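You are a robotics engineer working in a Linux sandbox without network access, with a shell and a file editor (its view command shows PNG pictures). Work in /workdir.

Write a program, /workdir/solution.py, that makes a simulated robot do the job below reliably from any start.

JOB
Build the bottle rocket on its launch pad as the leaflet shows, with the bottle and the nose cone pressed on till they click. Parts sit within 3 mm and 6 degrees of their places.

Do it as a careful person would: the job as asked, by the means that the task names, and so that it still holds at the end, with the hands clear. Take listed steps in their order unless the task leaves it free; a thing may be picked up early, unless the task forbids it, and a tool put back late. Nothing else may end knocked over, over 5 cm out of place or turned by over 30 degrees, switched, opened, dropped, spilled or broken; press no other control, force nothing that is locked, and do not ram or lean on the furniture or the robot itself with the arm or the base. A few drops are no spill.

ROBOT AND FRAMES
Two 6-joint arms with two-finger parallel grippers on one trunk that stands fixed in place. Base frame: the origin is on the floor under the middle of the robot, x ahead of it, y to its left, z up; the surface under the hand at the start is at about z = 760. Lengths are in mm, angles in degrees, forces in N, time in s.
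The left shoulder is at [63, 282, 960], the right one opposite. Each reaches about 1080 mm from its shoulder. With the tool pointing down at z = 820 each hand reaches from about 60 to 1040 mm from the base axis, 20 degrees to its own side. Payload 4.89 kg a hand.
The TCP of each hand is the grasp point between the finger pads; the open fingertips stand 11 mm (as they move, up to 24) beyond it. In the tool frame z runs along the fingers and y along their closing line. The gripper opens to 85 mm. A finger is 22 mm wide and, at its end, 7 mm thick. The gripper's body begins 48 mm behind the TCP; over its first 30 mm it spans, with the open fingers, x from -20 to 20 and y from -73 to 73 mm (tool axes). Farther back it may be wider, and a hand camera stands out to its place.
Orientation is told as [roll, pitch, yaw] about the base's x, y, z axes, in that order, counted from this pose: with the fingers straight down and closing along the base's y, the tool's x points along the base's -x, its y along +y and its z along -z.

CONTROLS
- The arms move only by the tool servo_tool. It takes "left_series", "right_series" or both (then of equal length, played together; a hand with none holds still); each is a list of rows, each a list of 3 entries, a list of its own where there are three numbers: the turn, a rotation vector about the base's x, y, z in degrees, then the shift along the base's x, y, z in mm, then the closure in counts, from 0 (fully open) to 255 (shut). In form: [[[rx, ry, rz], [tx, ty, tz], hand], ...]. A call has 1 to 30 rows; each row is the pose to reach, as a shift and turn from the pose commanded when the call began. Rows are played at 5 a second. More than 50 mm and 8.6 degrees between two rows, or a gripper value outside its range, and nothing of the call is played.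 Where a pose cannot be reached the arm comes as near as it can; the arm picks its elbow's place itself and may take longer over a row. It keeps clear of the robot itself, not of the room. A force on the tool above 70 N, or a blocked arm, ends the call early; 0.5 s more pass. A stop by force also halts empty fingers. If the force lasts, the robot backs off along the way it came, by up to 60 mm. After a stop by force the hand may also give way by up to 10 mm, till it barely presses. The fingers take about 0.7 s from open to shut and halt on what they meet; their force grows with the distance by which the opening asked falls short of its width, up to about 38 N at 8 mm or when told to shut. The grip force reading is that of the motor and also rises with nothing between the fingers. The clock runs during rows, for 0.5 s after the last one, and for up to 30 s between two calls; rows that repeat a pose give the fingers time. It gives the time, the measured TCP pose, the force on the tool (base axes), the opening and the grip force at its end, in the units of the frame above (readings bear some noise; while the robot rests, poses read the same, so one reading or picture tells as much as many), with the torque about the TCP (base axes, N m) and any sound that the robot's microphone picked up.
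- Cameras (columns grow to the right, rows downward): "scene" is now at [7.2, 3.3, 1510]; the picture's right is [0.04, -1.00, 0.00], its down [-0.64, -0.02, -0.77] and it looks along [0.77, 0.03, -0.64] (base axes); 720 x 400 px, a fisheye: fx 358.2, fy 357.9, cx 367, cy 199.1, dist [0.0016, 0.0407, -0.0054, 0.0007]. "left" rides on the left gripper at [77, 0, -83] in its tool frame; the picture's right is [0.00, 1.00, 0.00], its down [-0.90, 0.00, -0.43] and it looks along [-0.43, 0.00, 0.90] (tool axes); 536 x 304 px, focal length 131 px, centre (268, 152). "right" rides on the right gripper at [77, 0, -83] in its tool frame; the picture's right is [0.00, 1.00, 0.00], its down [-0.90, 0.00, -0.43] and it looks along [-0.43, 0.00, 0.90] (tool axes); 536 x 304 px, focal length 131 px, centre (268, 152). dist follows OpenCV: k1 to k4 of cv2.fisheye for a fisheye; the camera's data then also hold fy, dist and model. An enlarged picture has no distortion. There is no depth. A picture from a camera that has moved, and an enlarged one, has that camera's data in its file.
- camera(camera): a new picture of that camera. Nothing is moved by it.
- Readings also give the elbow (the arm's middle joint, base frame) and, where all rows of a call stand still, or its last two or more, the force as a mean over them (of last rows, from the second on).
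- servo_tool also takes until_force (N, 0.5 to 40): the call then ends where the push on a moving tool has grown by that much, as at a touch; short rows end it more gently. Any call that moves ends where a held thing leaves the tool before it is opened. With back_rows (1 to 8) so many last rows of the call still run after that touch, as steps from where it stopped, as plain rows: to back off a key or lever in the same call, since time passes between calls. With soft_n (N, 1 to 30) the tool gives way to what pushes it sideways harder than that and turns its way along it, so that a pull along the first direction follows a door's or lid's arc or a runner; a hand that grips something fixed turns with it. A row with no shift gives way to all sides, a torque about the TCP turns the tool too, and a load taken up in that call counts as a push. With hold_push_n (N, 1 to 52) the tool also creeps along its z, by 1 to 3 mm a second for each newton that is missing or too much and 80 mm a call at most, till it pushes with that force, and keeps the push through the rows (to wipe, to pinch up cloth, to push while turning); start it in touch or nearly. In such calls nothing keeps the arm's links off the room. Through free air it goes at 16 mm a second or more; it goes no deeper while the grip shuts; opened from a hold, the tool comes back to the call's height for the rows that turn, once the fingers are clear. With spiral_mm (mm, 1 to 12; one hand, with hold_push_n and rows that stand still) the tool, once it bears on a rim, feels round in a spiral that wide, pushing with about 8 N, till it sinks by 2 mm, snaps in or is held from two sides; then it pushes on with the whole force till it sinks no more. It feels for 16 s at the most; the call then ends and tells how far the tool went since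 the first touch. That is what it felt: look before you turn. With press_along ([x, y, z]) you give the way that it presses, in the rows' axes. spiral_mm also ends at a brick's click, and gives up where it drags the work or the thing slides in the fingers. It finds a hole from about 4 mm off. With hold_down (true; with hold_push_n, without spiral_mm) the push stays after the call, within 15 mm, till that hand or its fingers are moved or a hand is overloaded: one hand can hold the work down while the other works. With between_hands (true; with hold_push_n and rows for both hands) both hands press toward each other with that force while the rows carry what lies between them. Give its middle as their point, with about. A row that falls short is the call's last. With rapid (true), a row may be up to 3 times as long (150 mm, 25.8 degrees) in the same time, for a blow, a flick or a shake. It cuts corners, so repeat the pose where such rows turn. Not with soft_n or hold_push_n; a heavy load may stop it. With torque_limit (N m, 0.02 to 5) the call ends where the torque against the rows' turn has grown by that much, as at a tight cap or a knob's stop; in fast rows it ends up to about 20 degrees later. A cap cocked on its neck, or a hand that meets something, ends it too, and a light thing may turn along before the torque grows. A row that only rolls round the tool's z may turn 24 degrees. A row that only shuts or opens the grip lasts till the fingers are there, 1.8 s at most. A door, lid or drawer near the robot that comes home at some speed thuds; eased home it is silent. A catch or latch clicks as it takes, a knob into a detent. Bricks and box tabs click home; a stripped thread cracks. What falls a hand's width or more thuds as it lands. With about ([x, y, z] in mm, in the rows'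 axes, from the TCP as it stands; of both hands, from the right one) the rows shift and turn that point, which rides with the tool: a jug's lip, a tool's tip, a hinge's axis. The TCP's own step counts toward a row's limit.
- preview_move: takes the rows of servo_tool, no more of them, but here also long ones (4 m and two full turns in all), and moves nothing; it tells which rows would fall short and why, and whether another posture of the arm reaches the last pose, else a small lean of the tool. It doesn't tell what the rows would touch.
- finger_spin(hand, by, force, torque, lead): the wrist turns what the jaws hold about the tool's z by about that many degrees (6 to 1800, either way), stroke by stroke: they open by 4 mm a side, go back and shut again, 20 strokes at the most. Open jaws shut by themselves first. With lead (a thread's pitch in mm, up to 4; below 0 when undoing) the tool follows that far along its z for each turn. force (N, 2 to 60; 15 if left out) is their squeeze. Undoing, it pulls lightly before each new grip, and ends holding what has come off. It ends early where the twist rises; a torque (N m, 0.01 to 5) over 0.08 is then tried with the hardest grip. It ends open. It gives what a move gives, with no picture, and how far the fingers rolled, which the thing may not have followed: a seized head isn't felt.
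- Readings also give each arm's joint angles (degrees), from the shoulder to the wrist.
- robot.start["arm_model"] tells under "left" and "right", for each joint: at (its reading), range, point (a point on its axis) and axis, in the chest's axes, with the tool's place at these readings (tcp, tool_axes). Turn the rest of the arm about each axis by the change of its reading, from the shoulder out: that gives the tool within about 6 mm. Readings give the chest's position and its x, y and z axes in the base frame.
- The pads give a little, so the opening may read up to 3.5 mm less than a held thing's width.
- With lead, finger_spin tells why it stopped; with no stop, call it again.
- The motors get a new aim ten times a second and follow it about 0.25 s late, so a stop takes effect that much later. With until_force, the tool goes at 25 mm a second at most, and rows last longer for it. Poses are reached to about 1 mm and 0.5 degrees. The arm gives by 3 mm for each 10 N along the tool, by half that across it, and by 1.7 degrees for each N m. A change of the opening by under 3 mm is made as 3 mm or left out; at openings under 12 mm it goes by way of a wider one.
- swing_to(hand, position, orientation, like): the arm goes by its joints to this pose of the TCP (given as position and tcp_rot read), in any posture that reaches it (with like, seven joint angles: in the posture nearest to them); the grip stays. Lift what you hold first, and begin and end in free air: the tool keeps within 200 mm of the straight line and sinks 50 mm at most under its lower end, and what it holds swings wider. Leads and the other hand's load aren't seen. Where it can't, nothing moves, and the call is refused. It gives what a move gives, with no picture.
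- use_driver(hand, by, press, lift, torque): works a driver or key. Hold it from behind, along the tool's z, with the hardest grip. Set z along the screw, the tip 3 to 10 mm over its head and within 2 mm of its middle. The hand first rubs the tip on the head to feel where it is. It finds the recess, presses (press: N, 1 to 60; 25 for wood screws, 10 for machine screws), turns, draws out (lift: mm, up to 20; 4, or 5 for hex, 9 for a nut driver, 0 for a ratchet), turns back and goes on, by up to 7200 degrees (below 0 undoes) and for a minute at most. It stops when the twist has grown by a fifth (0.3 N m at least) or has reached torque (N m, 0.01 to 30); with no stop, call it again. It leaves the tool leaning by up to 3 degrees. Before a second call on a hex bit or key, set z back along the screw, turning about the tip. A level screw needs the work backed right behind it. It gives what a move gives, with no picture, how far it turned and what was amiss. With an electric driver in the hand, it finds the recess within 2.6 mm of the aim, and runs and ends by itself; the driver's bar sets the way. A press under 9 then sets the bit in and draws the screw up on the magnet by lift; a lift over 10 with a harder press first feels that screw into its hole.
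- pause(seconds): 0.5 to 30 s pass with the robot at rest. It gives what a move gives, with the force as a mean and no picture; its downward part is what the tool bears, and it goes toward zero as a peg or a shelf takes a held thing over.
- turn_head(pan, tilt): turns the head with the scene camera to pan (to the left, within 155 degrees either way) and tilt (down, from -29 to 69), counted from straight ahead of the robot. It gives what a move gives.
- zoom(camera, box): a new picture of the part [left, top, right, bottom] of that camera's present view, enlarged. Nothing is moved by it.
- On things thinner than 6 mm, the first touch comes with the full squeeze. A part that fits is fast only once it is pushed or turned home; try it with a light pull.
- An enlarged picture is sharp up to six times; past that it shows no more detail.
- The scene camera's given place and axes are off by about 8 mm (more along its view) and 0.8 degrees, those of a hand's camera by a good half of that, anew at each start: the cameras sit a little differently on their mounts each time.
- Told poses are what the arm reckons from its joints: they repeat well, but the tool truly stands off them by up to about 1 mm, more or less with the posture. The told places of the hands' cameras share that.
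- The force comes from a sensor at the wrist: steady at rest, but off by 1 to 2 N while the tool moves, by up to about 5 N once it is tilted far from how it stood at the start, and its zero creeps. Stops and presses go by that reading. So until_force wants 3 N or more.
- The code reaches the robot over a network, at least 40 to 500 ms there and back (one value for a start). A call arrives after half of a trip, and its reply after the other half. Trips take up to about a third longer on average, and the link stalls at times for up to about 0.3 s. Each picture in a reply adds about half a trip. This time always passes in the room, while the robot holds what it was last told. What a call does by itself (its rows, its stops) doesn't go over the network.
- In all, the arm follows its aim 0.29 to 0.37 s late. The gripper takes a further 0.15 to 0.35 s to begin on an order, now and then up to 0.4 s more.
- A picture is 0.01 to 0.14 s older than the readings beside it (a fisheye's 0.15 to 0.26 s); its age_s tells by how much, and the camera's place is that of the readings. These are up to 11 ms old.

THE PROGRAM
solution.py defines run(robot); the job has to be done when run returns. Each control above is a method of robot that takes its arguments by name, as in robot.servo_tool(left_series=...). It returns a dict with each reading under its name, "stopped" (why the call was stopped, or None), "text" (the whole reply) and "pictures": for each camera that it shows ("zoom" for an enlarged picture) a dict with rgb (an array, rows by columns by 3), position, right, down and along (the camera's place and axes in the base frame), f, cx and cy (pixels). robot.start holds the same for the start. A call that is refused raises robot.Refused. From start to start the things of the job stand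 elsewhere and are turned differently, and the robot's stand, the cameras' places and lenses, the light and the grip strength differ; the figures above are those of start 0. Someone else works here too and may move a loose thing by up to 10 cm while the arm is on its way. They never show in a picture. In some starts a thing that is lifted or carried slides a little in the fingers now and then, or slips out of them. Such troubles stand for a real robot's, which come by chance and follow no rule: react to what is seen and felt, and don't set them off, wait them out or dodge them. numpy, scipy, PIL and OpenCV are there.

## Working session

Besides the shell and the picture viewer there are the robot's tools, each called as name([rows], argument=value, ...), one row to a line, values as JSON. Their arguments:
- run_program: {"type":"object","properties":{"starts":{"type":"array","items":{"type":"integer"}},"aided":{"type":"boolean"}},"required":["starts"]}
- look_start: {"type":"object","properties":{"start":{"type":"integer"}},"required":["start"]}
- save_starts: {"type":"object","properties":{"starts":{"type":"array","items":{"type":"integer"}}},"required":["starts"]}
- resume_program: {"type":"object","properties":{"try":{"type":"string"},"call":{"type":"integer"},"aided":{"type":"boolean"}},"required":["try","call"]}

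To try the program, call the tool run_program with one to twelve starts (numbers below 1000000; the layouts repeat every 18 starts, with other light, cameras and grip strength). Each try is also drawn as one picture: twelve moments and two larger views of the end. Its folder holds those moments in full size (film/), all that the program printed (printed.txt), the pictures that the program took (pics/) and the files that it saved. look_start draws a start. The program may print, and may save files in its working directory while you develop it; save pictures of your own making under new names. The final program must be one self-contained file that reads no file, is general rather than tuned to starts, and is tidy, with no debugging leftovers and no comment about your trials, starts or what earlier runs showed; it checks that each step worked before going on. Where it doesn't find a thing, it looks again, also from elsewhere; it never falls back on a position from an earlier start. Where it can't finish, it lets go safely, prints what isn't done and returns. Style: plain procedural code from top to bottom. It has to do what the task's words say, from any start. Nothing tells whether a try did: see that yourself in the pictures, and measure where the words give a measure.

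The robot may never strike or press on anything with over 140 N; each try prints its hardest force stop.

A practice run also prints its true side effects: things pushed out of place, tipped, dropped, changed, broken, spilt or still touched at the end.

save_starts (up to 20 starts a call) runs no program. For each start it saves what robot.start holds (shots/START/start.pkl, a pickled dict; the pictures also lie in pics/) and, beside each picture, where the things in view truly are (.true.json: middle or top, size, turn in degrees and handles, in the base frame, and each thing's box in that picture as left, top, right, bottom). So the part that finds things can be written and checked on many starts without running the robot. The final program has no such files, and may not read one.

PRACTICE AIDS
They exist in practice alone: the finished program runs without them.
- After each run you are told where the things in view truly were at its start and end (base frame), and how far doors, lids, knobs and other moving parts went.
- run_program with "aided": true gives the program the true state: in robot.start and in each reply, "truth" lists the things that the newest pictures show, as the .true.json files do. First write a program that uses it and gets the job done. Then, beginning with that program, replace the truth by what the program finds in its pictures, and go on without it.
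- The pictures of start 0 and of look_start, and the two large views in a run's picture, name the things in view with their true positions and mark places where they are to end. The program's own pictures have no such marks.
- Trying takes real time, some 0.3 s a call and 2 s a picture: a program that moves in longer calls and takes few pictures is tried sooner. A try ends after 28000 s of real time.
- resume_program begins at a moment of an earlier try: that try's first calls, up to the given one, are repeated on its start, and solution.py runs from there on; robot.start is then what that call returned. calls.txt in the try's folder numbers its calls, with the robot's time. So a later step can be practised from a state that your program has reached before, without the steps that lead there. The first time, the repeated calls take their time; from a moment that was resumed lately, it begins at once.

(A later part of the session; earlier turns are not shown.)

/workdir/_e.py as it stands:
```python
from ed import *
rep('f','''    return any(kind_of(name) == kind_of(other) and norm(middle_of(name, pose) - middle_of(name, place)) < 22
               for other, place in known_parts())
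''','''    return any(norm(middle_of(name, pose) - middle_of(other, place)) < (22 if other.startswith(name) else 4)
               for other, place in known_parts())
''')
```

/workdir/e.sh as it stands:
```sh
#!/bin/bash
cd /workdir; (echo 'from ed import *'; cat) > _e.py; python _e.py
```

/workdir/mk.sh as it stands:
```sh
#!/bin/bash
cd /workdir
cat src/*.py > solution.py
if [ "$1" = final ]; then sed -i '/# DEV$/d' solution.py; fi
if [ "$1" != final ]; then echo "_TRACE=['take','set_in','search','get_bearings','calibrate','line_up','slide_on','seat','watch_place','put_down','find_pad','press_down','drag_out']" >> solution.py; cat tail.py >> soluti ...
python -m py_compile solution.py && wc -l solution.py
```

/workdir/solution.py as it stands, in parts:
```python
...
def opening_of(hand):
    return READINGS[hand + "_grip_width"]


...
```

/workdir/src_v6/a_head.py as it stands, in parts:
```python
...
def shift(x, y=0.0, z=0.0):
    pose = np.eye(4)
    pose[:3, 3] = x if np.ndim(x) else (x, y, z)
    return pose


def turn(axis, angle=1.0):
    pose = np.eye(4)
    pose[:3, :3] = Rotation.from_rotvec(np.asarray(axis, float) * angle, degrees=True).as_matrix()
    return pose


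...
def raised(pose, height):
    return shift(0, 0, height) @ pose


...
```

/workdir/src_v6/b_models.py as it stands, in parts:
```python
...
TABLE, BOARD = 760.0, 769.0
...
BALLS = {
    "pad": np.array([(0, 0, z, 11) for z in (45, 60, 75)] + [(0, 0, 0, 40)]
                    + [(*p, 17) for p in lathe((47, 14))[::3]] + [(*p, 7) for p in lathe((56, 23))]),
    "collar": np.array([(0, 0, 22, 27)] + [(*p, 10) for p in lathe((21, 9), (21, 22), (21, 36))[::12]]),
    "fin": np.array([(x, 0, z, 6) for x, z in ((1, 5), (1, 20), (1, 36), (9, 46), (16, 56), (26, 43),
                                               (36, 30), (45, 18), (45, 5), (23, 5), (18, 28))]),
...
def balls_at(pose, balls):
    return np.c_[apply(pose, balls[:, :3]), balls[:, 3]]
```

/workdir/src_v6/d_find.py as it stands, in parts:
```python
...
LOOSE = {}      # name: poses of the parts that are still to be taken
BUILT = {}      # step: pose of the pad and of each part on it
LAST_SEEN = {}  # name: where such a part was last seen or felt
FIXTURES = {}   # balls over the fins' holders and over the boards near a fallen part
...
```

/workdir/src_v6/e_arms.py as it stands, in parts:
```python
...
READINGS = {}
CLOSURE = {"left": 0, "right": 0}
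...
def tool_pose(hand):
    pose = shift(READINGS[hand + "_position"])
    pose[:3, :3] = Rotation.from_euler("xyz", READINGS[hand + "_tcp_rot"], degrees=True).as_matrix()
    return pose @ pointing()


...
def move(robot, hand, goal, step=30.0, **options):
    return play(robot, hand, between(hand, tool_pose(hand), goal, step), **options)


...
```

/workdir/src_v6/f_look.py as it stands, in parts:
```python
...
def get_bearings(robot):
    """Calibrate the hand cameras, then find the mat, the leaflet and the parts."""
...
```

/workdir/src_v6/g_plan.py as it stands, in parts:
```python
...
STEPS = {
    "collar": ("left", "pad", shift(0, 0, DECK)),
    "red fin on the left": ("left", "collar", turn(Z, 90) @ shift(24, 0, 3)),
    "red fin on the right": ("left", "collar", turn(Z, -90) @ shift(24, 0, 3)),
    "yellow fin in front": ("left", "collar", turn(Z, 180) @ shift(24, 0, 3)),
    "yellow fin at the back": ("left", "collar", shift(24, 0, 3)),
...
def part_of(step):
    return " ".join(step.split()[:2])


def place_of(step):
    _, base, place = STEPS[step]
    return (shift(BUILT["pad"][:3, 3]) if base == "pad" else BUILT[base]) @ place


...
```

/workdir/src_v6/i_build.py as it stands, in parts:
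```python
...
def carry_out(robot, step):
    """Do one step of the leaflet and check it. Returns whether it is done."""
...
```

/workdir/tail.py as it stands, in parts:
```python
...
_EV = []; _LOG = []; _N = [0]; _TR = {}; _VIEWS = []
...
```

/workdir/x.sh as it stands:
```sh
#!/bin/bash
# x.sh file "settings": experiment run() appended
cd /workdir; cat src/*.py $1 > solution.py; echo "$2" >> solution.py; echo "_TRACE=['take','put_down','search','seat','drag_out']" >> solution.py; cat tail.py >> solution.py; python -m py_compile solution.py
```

View /workdir/o.png

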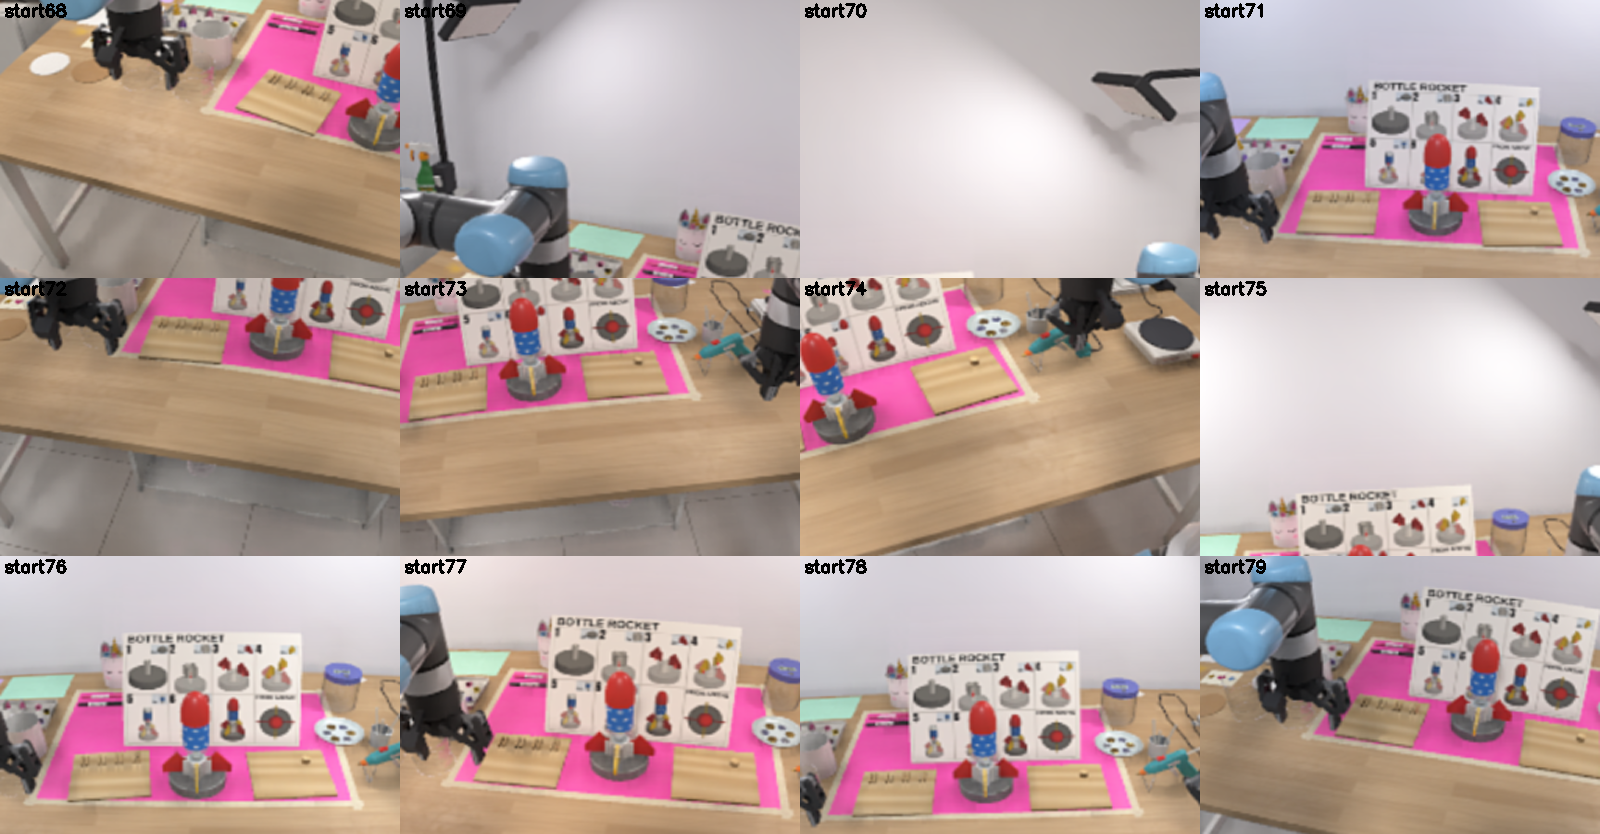

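View /workdir/o1.png

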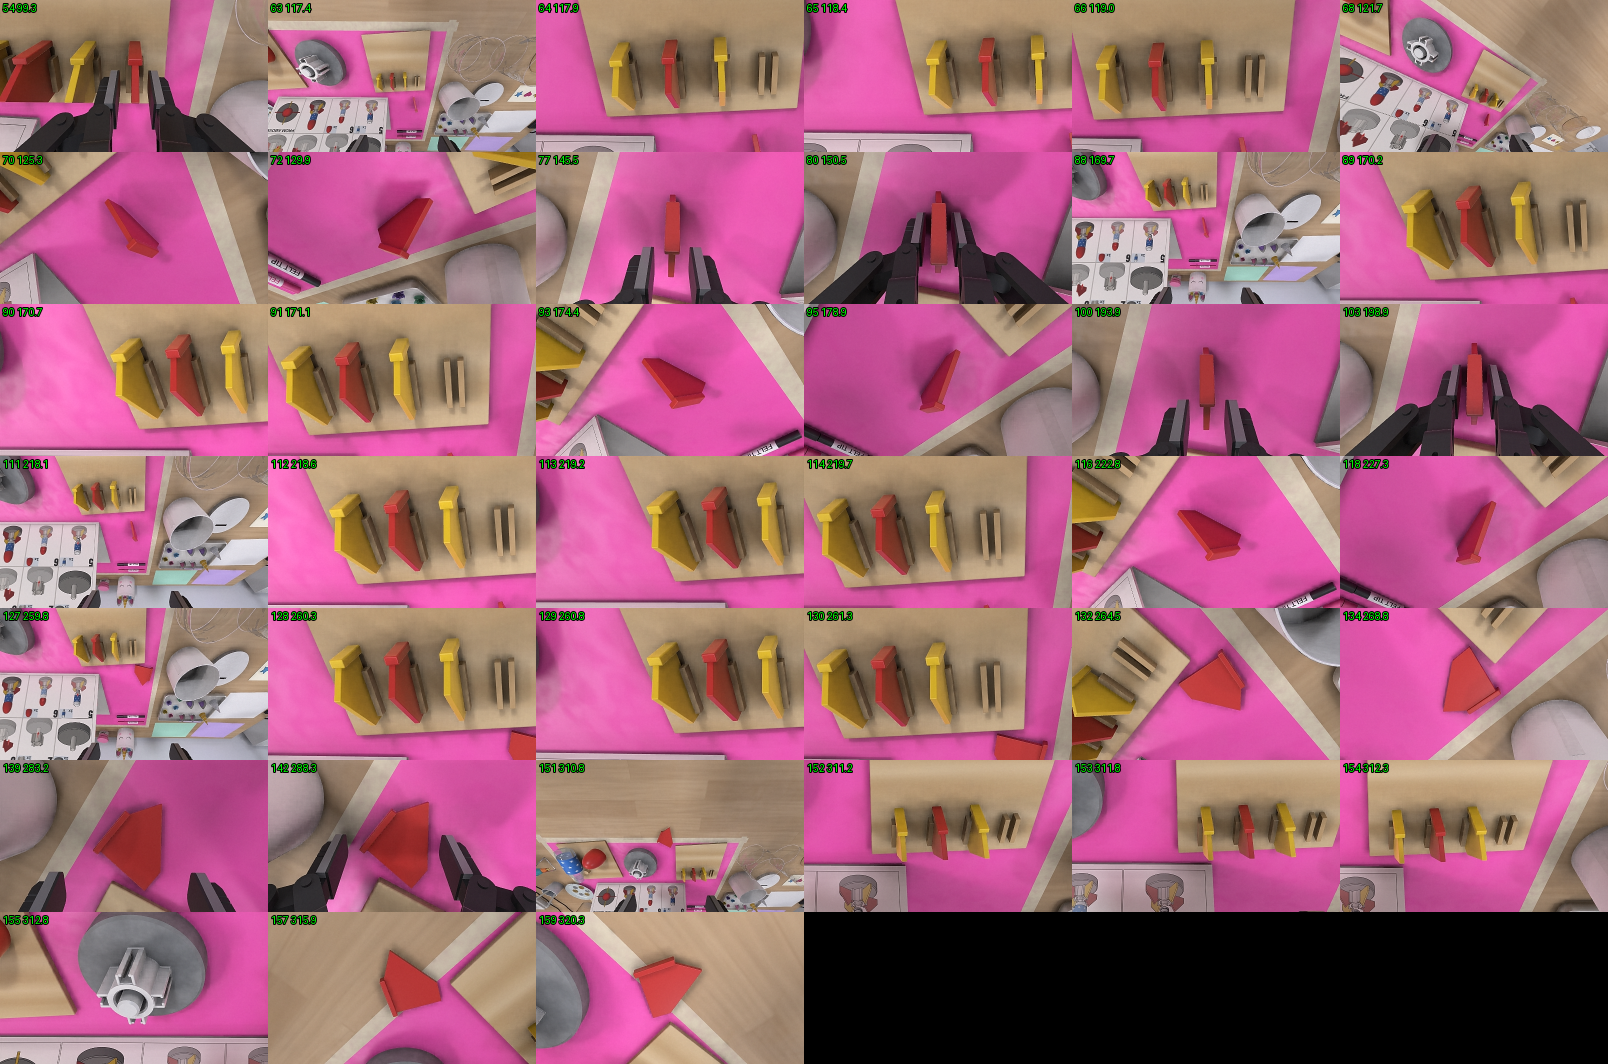

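```bash
cd /workdir && sed -n '72,88p;140,175p' runs/043_start71/calls.txt | tr '\n' ';'; cat > x7.py <<'EOF'


# resume after a slip: FINS = true middles at the start, YAW, DONE = steps built, LOST = name
def run(robot):
    READINGS.update(robot.start)
    CLOSURE['left'] = 255
    lost = tool_pose('left')[:3, 3]
    move(robot, 'left', raised(tool_pose('left'), 60))
    get_bearings(robot)
    fins = [shift(x, y, BOARD) @ turn(Z, YAW) @ shift(-24.1, 0, 0) for x, y in FINS]
    for k, pose in enumerate(fins): FIXTURES[f"holder {k}"] = balls_at(pose, BALLS["holder"])
    LOOSE['yellow fin'] = [fins[k] for k in YELLOW]; LOOSE['red fin'] = [fins[k] for k in RED]; LOOSE['collar'] = []
    for step in list(STEPS)[:DONE]: BUILT[step] = place_of(step)
    LAST_SEEN[part_of(list(STEPS)[DONE])] = lost
    for step in list(STEPS)[DONE:UPTO]:
        _EV.append(f"[{step[:3]} {carry_out(robot, step)}#{_N[0]}]")
EOF
./x.sh x7.py "FINS=((898,324),(901,284),(903,244),(906,204)); YAW=4; YELLOW=(1,3); RED=(2,); DONE=1; UPTO=2"
```

```text
72 129.9 s zoom;73 133.9 s servo_tool;74 139.8 s servo_tool;75 142.5 s servo_tool;76 145.2 s servo_tool;77 145.5 s zoom;78 147.1 s servo_tool;79 150.2 s servo_tool;80 150.5 s zoom;81 152.1 s servo_tool;82 154.7 s servo_tool;83 157.1 s servo_tool;84 159.6 s servo_tool;85 162.4 s servo_tool;86 168.0 s servo_tool;87 169.4 s servo_tool;88 169.7 s zoom;140 284.8 s servo_tool;141 287.9 s servo_tool;142 288.3 s zoom;143 289.9 s servo_tool;144 292.4 s servo_tool;145 294.6 s servo_tool;146 296.4 s servo_tool;147 303.0 s servo_tool;148 305.3 s pause;149 307.9 s servo_tool;150 310.5 s servo_tool;151 310.8 s zoom;152 311.2 s zoom;153 311.8 s zoom;154 312.3 s zoom;155 312.8 s zoom;156 315.6 s servo_tool;157 315.9 s zoom;158 319.9 s servo_tool;159 320.3 s zoom;160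 324.1 s servo_tool;161 327.5 s servo_tool;162 330.1 s servo_tool;163 330.4 s zoom;164 331.9 s servo_tool;165 335.1 s servo_tool;166 335.4 s zoom;167 337.1 s servo_tool;168 339.7 s servo_tool;169 341.9 s servo_tool;170 343.7 s servo_tool;171 346.7 s servo_tool;172 349.0 s pause;173 351.6 s servo_tool;174 355.0 s servo_tool;175 355.4 s zoom;
```

resume_program(try="043_start71", call=60)

```text
start 71: the program ran to its end; ended at 345 s after 117 calls; force stops 0; side effects: none; picture: runs/044_start71/film.png
truly, at the start (base frame, mm): launch pad middle [854.0, 35.0, 802.0], turned -107.0 degrees; fin collar middle [818.0, 284.0, 791.0], turned -164.0 degrees; rocket fin middle [898.0, 324.0, 800.0], turned 4.0 degrees; rocket fin middle [901.0, 284.0, 800.0], turned 4.0 degrees; rocket fin middle [903.0, 244.0, 800.0], turned 4.0 degrees; rocket fin middle [906.0, 204.0, 800.0], turned 4.0 degrees; rocket bottle middle [857.0, -222.0, 795.0], turned 81.0 degrees; nose cone middle [820.0, -122.0, 805.0], turned -86.0 degrees; short bottle sleeve middle [825.0, 455.0, 804.0], turned -90.0 degrees; rocket first parts board middle [860.0, 262.0, 770.0], turned -86.0 degrees; tall bottle sleeve middle [825.0, 585.0, 817.0], turned -90.0 degrees; glue gun switch middle [865.0, -366.0, 846.0], turned to -12.0 degrees (shut -12.0, open 12.0); plain bank tube middle [955.0, 460.0, 810.0], turned -90.0 degrees; rocket second parts board middle [855.0, -158.0, 772.0], turned -86.0 degrees; hot glue gun middle [865.0, -396.0, 815.0], turned 90.0 degrees; slotted card lid middle [955.0, 590.0, 767.0], turned -90.0 degrees
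truly, at the end (base frame, mm): launch pad middle [854.0, 35.0, 802.0], turned -107.0 degrees; fin collar middle [854.0, 34.0, 812.0], turned -179.0 degrees; rocket fin middle [853.0, 82.0, 824.0], turned 91.0 degrees; rocket fin middle [901.0, 284.0, 800.0], turned 4.0 degrees; rocket fin middle [903.0, 244.0, 800.0], turned 4.0 degrees; rocket fin middle [906.0, 204.0, 800.0], turned 4.0 degrees; rocket bottle middle [857.0, -222.0, 795.0], turned 81.0 degrees; nose cone middle [820.0, -122.0, 805.0], turned -86.0 degrees; leaflet middle [1070.0, 10.0, 893.0], turned -90.0 degrees; rocket first parts board middle [860.0, 262.0, 770.0], turned -86.0 degrees; rocket second parts board middle [855.0, -158.0, 772.0], turned -86.0 degrees; short bottle sleeve middle [825.0, 455.0, 804.0], turned -90.0 degrees; plain bank tube middle [955.0, 460.0, 810.0], turned -90.0 degrees; hot glue gun middle [865.0, -396.0, 815.0], turned 90.0 degrees; felt-tip marker middle [1174.0, 319.0, 767.0], turned -178.0 degrees; coin dish middle [1035.0, -310.0, 768.0], turned -90.0 degrees
truly, parts that move: glue gun switch turns from -12 (shut) to 12 (open) degrees: -12 at the start, -12 to -12 on the way, -12 at the end; glue gun trigger slides from 0 (shut) to 10 (open) mm: -0 at the start, -0 to -0 on the way, -0 at the end
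                                                                                                                                                                                                                                                                                                                                                                                                                                                                                                                                                                                                                                                                                                                                                                                                                                                                                                                                                                                                                                                                                                                                                                                                                                                                                                                                                                                                                                                                                                                                                                                                                                                                                                                                                                                                                                                                                                                                                                                                                                                                                                                                                                                                                                                                                                                                                                                                                                                                                                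                                   END ['red fin on the left'] 115 red11#47 red10#72 [red True#115]
```

```bash
cd /workdir && sed -n '22,125p' runs/044_start71/printed.txt | cut -c1-190 | sed -e 's/stopped in row \([0-9]*\) ([a-z]* hand): /@\1 /' -e 's/array//g' | head -90
```

```text
    see#24 red fin [880.4 243.2 769.    3.3   0. ] moved[1.4 0.9 0. ] share 0.95 
    see#25 yellow fin [877.4 283.1 769.    3.5   0. ] moved[0.4 0.8 0. ] share 1.00 
    see#26 yellow fin [882.4 203.5 769.    3.2   0. ] moved[0.5 1.1 0. ] share 1.00 
  #27 t152.4 l n6  p[840.2, 171.6, 1037.3] r[0.1, -15.3, 29.9] F[-1.3, -1.0, -1.6] w85.3/0  
  #29 t155.9 l n10  p[1002.1, 326.7, 954.5] r[-0.1, -16.7, -30.1] F[-0.6, -0.1, -0.9] w85.3/0  
  #31 t160.4 l n15  p[979.7, 295.3, 914.8] r[-0.3, -41.1, 60.3] F[-0.7, -2.3, -2.4] w85.3/0  
    rest [1.0, 1.1, 0.83]
    fallen#30 red fin [ 996.5  327.5  811.2 -164.2  129.4] ny0.01 share 0.78 
SEARCH left red fin -> None
PLAN_PUTTING_RIGHT left red fin -> (([16. ,  0. , 18.1]), ([ 0.5, -0. ,  0.9]), 4.7)
  #33 t164.8 l n5  p[979.7, 295.3, 914.9] r[-0.3, -41.1, 60.3] F[-0.5, -2.5, -2.5] w22.3/0  
  #34 t170.6 l n24  p[974.2, 313.7, 876.9] r[15.6, 18.9, -105.4] F[-1.3, -1.2, -1.5] w22.3/0  
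  #35 t173.3 l n9  p[972.7, 320.2, 864.9] r[-0.4, 20.4, -163.4] F[-0.6, -0.6, -1.2] w22.3/0  
  #36 t175.9 l n5 {'until_force': 6} p[983.5, 322.8, 832.4] r[-0.3, 20.9, -163.9] F[-0.9, 0.1, -0.9] w22.3/0  
    see#37 red fin [ 995.7  326.4  811.2 -164.5  129.5] moved[-0.8 -1.1  0. ] share 0.95 
  #38 t177.8 l n2  p[984.1, 323.2, 830.4] r[-0.4, 20.4, -164.4] F[-1.0, -0.9, -1.3] w22.3/0  
  #39 t181.1 l n11 {'until_force': 5} p[999.1, 327.8, 786.8] r[0.1, 20.2, -164.7] F[-0.5, -0.6, -1.0] w22.3/0  
    see#40 red fin [ 997.2  327.4  811.4 -164.3  130.1] moved[1.5 1.  0.2] share 0.89 
  #41 t182.9 l n2 {'until_force': 5} p[1000.8, 328.7, 788.4] r[0.1, 20.2, -164.2] F[-0.8, -0.4, -1.5] w22.3/0  
  #42 t185.5 l n5  p[1000.8, 328.7, 788.4] r[0.1, 20.3, -164.2] F[-0.9, -0.4, -1.6] w9.9/41  
  #43 t187.7 l n6  p[1000.7, 328.7, 812.7] r[0.1, 20.2, -164.2] F[-0.7, -1.0, -1.2] w9.9/41  
  #44 t189.6 l n4  p[1000.8, 328.8, 848.3] r[0.1, 20.2, -164.2] F[-0.4, -0.7, -1.0] w9.9/41  
TAKE left red fin 4.7 -> True
  #45 t196.7 l n30  p[708.3, 118.5, 838.1] r[-1.9, 18.5, -6.8] F[-0.6, -1.2, 0.6] w9.6/42  
  #46 t198.1 l n2  p[702.5, 110.0, 838.0] r[0.3, 20.3, 0.1] F[-0.8, -1.8, 1.1] w9.6/42  
    held#47 red fin [708.3 109.8 851.2   0.6 124.1] moved[  2.1  -0.1 -10.7] share 0.85 
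  #48 t201.2 l n8 {'until_force': 4} p[702.1, 110.0, 806.4] r[-0.2, 14.5, 0.0] F[-0.3, -1.5, 1.8] w9.6/42  
  #49 t205.4 l n19 {'until_force': 3} p[702.2, 109.7, 796.0] r[-0.2, 14.5, 0.0] F[-0.7, -1.1, 1.1] w9.6/42 @17 the force on the tool changed by as much as was aske
  #50 t207.8 l n5  p[702.2, 109.7, 796.1] r[-0.2, 14.5, 0.0] F[-0.6, -1.2, 1.0] w28.1/0  
  #51 t210.6 l n9  p[719.1, 109.5, 864.1] r[-0.3, 14.7, 0.4] F[-0.2, -1.5, 0.9] w28.1/0  
PUT_DOWN left -> None
  #52 t213.1 l n5  p[719.0, 110.0, 863.9] r[-0.3, 14.7, 0.4] F[0.6, -1.7, 0.7] w85.3/0  
  #53 t215.6 l n7  p[678.5, 110.1, 1037.5] r[-0.1, -15.0, -0.1] F[-0.6, -0.6, -0.8] w85.3/0  
    see#55 collar [855.8  34.6 789.1  -0.2   0. ] moved[ 0.9 -0.2  0. ] share 0.82 
  #56 t219.2 l n8  p[709.1, 96.6, 918.1] r[0.2, -17.0, -45.2] F[-0.2, 0.0, -0.3] w85.3/0  
  #58 t223.5 l n14  p[708.8, 123.2, 917.7] r[-0.3, -17.1, 45.1] F[-0.6, -0.9, -1.1] w85.3/0  
    rest [0.95, 1.06, 0.9]
    fallen#57 red fin [705.8 109.6 811.5  -0.3 129.6] ny0.01 share 0.64 
SEARCH left red fin -> None
PLAN_PUTTING_RIGHT left red fin -> (([ 8.,  0., 32.]), ([ 1., -0., -0.]), 4.7)
  #60 t227.8 l n5  p[708.8, 123.0, 917.7] r[-0.3, -17.1, 45.0] F[-0.7, -0.8, -1.1] w23.2/0  
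  #61 t230.6 l n9  p[633.3, 110.0, 848.7] r[-0.4, -39.4, 0.8] F[-0.2, 0.6, -1.9] w23.2/0  
  #62 t233.2 l n5 {'until_force': 6} p[655.7, 109.8, 821.9] r[-0.3, -39.8, 0.3] F[-1.0, -0.5, -1.0] w23.2/0  
    see#63 red fin [707.4 109.7 811.    0.2 129.1] moved[ 1.7  0.1 -0.4] share 0.95 
  #64 t235.2 l n2  p[658.4, 109.8, 820.2] r[0.2, -38.9, -0.1] F[-1.0, -0.6, -1.9] w23.2/0  
  #65 t238.3 l n11 {'until_force': 5} p[687.0, 109.4, 785.4] r[-0.1, -39.2, 0.2] F[-2.5, 0.4, 0.6] w23.2/0  
    see#66 red fin [707.1 109.9 811.3   0.9 129.2] moved[-0.3  0.2  0.3] share 0.68 
  #67 t240.2 l n2 {'until_force': 5} p[687.6, 109.1, 785.4] r[0.5, -39.2, 0.3] F[-2.2, -0.4, -0.3] w23.2/0  
  #68 t242.8 l n5  p[687.5, 109.5, 785.5] r[0.4, -39.3, 0.4] F[-2.9, -0.6, 3.4] w9.3/42  
  #69 t245.0 l n6  p[687.8, 110.0, 808.7] r[0.4, -39.2, 0.4] F[-0.7, 0.5, -2.0] w9.3/41  
  #70 t246.8 l n4  p[687.7, 109.8, 843.9] r[0.4, -39.2, 0.4] F[-0.5, -0.1, -1.9] w9.3/42  
TAKE left red fin 4.7 -> True
  #71 t251.2 l n17  p[700.1, 114.3, 861.4] r[0.5, 50.8, 60.1] F[-0.7, -0.4, 2.6] w9.3/42  
    held#72 red fin [ 710.8  133.5  832.7 -120.5   37. ] moved[-2.5 -3.6 -8.9] share 0.85 
  #73 t254.4 l n8 {'until_force': 4} p[700.1, 117.4, 827.4] r[0.0, 48.7, 59.7] F[-0.9, 0.2, 2.2] w9.3/42  
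  #74 t259.2 l n19 {'until_force': 3} p[700.9, 117.7, 813.0] r[0.3, 48.4, 59.6] F[-0.1, -0.2, 2.0] w9.3/42  
  #75 t261.6 l n5  p[700.9, 117.7, 813.0] r[1.0, 48.7, 60.1] F[-0.1, 0.0, 2.4] w27.3/0  
  #76 t264.4 l n9  p[727.9, 162.2, 859.4] r[1.0, 48.7, 60.1] F[-0.9, -0.3, 1.4] w27.3/0  
PUT_DOWN left -> None
  #77 t267.1 l n5  p[728.4, 162.1, 859.4] r[0.4, 48.5, 59.7] F[-1.3, -0.5, 2.3] w85.3/0  
  #78 t270.9 l n14  p[677.4, 117.8, 1038.1] r[0.2, -14.9, 0.1] F[-1.2, -0.1, -1.1] w85.3/0  
    see#80 yellow fin [883.2 203.5 769.    3.4   0. ] moved[1.2 1.2 0. ] share 1.00 
    see#81 collar [855.5  34.8 789.1  -0.2   0. ] moved[ 0.6 -0.1  0. ] share 0.83 
  #82 t275.2 l n8  p[719.0, 110.2, 917.3] r[0.0, -17.2, -45.1] F[-0.9, 0.2, -0.6] w85.3/0  
  #84 t279.5 l n14  p[719.6, 137.8, 917.8] r[-0.1, -17.0, 45.1] F[0.0, -0.3, -1.1] w85.3/0  
    rest [1.0, 1.1, 1.0]
    fallen#83 red fin [ 713.8  142.5  760.  -119.     0. ] ny0.00 share 0.92 
SEARCH left red fin -> None
PLAN_STEP left red fin on the left -> (([21.,  0., 48.]), 0)
  #86 t283.5 l n5  p[719.6, 137.8, 917.7] r[-0.1, -16.9, 45.0] F[-0.1, -0.2, -1.3] w23.2/0  
  #87 t289.5 l n25  p[703.0, 124.1, 891.6] r[0.0, 0.0, -118.9] F[-0.2, -0.7, 0.4] w23.2/0  
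  #88 t292.1 l n5 {'until_force': 6} p[703.7, 124.1, 855.5] r[0.0, 0.0, -118.9] F[-0.5, -1.1, 0.7] w23.2/0  
    see#89 red fin [ 714.1  142.3  760.  -119.5    0. ] moved[ 0.2 -0.3  0. ] share 1.00 
  #90 t294.0 l n2  p[703.7, 124.2, 854.0] r[0.0, 0.0, -119.4] F[-0.8, -1.1, 0.3] w23.2/0  
  #91 t297.2 l n11 {'until_force': 5} p[703.9, 124.1, 807.8] r[0.0, 0.0, -119.4] F[-0.3, -1.2, 0.8] w23.2/0  
    see#92 red fin [ 714.4  142.8  760.1 -119.5    0. ] moved[0.3 0.5 0. ] share 0.99 
  #93 t299.1 l n2 {'until_force': 5} p[704.0, 124.1, 807.9] r[0.0, 0.0, -119.4] F[-0.1, -1.2, 0.6] w23.2/0  
  #94 t301.7 l n5  p[703.9, 124.3, 808.9] r[0.0, 0.0, -119.9] F[0.2, -1.5, 0.2] w4.9/39  
  #95 t303.9 l n6  p[703.6, 124.3, 833.7] r[0.0, 0.0, -119.9] F[-0.3, -1.5, -0.2] w4.9/39  
  #96 t305.6 l n4  p[703.8, 124.4, 868.7] r[0.0, 0.0, -119.9] F[0.0, -0.6, -0.3] w4.9/38  
TAKE left red fin 4.7 -> True
  #97 t311.2 l n23  p[820.2, 90.0, 908.3] r[0.2, -0.1, 41.3] F[-1.6, -0.9, 0.5] w4.9/39  
  #98 t313.9 l n8  p[854.1, 80.3, 920.4] r[-0.2, 0.2, 89.7] F[-0.4, -1.0, 0.9] w4.9/39  
  #99 t317.8 r n14  p[778.5, -41.3, 1003.2] r[0.0, -52.8, 45.2] F[-2.1, -1.2, 2.1] w85.3/0  
    see#100 collar [853.5  34.2 789.3  -0.    0. ] moved[-1.4 -0.7  0.2] share 0.76 
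    see#100 collar [853.4  34.1 789.4  -0.    0.1] moved[-0.  -0.1  0. ] share 0.76 
    see#101 collar [853.4  35.3 789.6  -0.2   0. ] moved[-0.1  1.1  0.2] share 0.93 
    see#101 collar [853.4  35.3 789.6  -0.2   0.1] moved[-0.  0.  0.] share 0.93 
    see#102 collar [853.4  34.2 789.3  -0.2   0.1] moved[ 0.  -1.1 -0.3] share 0.82 
    held#103 red fin [853.9  60.4 870.9  89.4   0.4] moved[-0.1  1.2 -1.7] share 0.90 
```

```bash
cd /workdir && ./e.sh <<'EOF'
rep('h','''    if not -4 < opening_of(hand) - width < 5.5:
''','''    if not -4 < opening_of(hand) - width < 7:
''')
EOF
./mk.sh final; grep -n -i "DEV\|report\|truth\|_TRACE\|open(" solution.py; awk 'length>120' solution.py; cp solution.py solution_v7.py; rm -rf src_v7; cp -r src src_v7
```

```text
1612 solution.py
```

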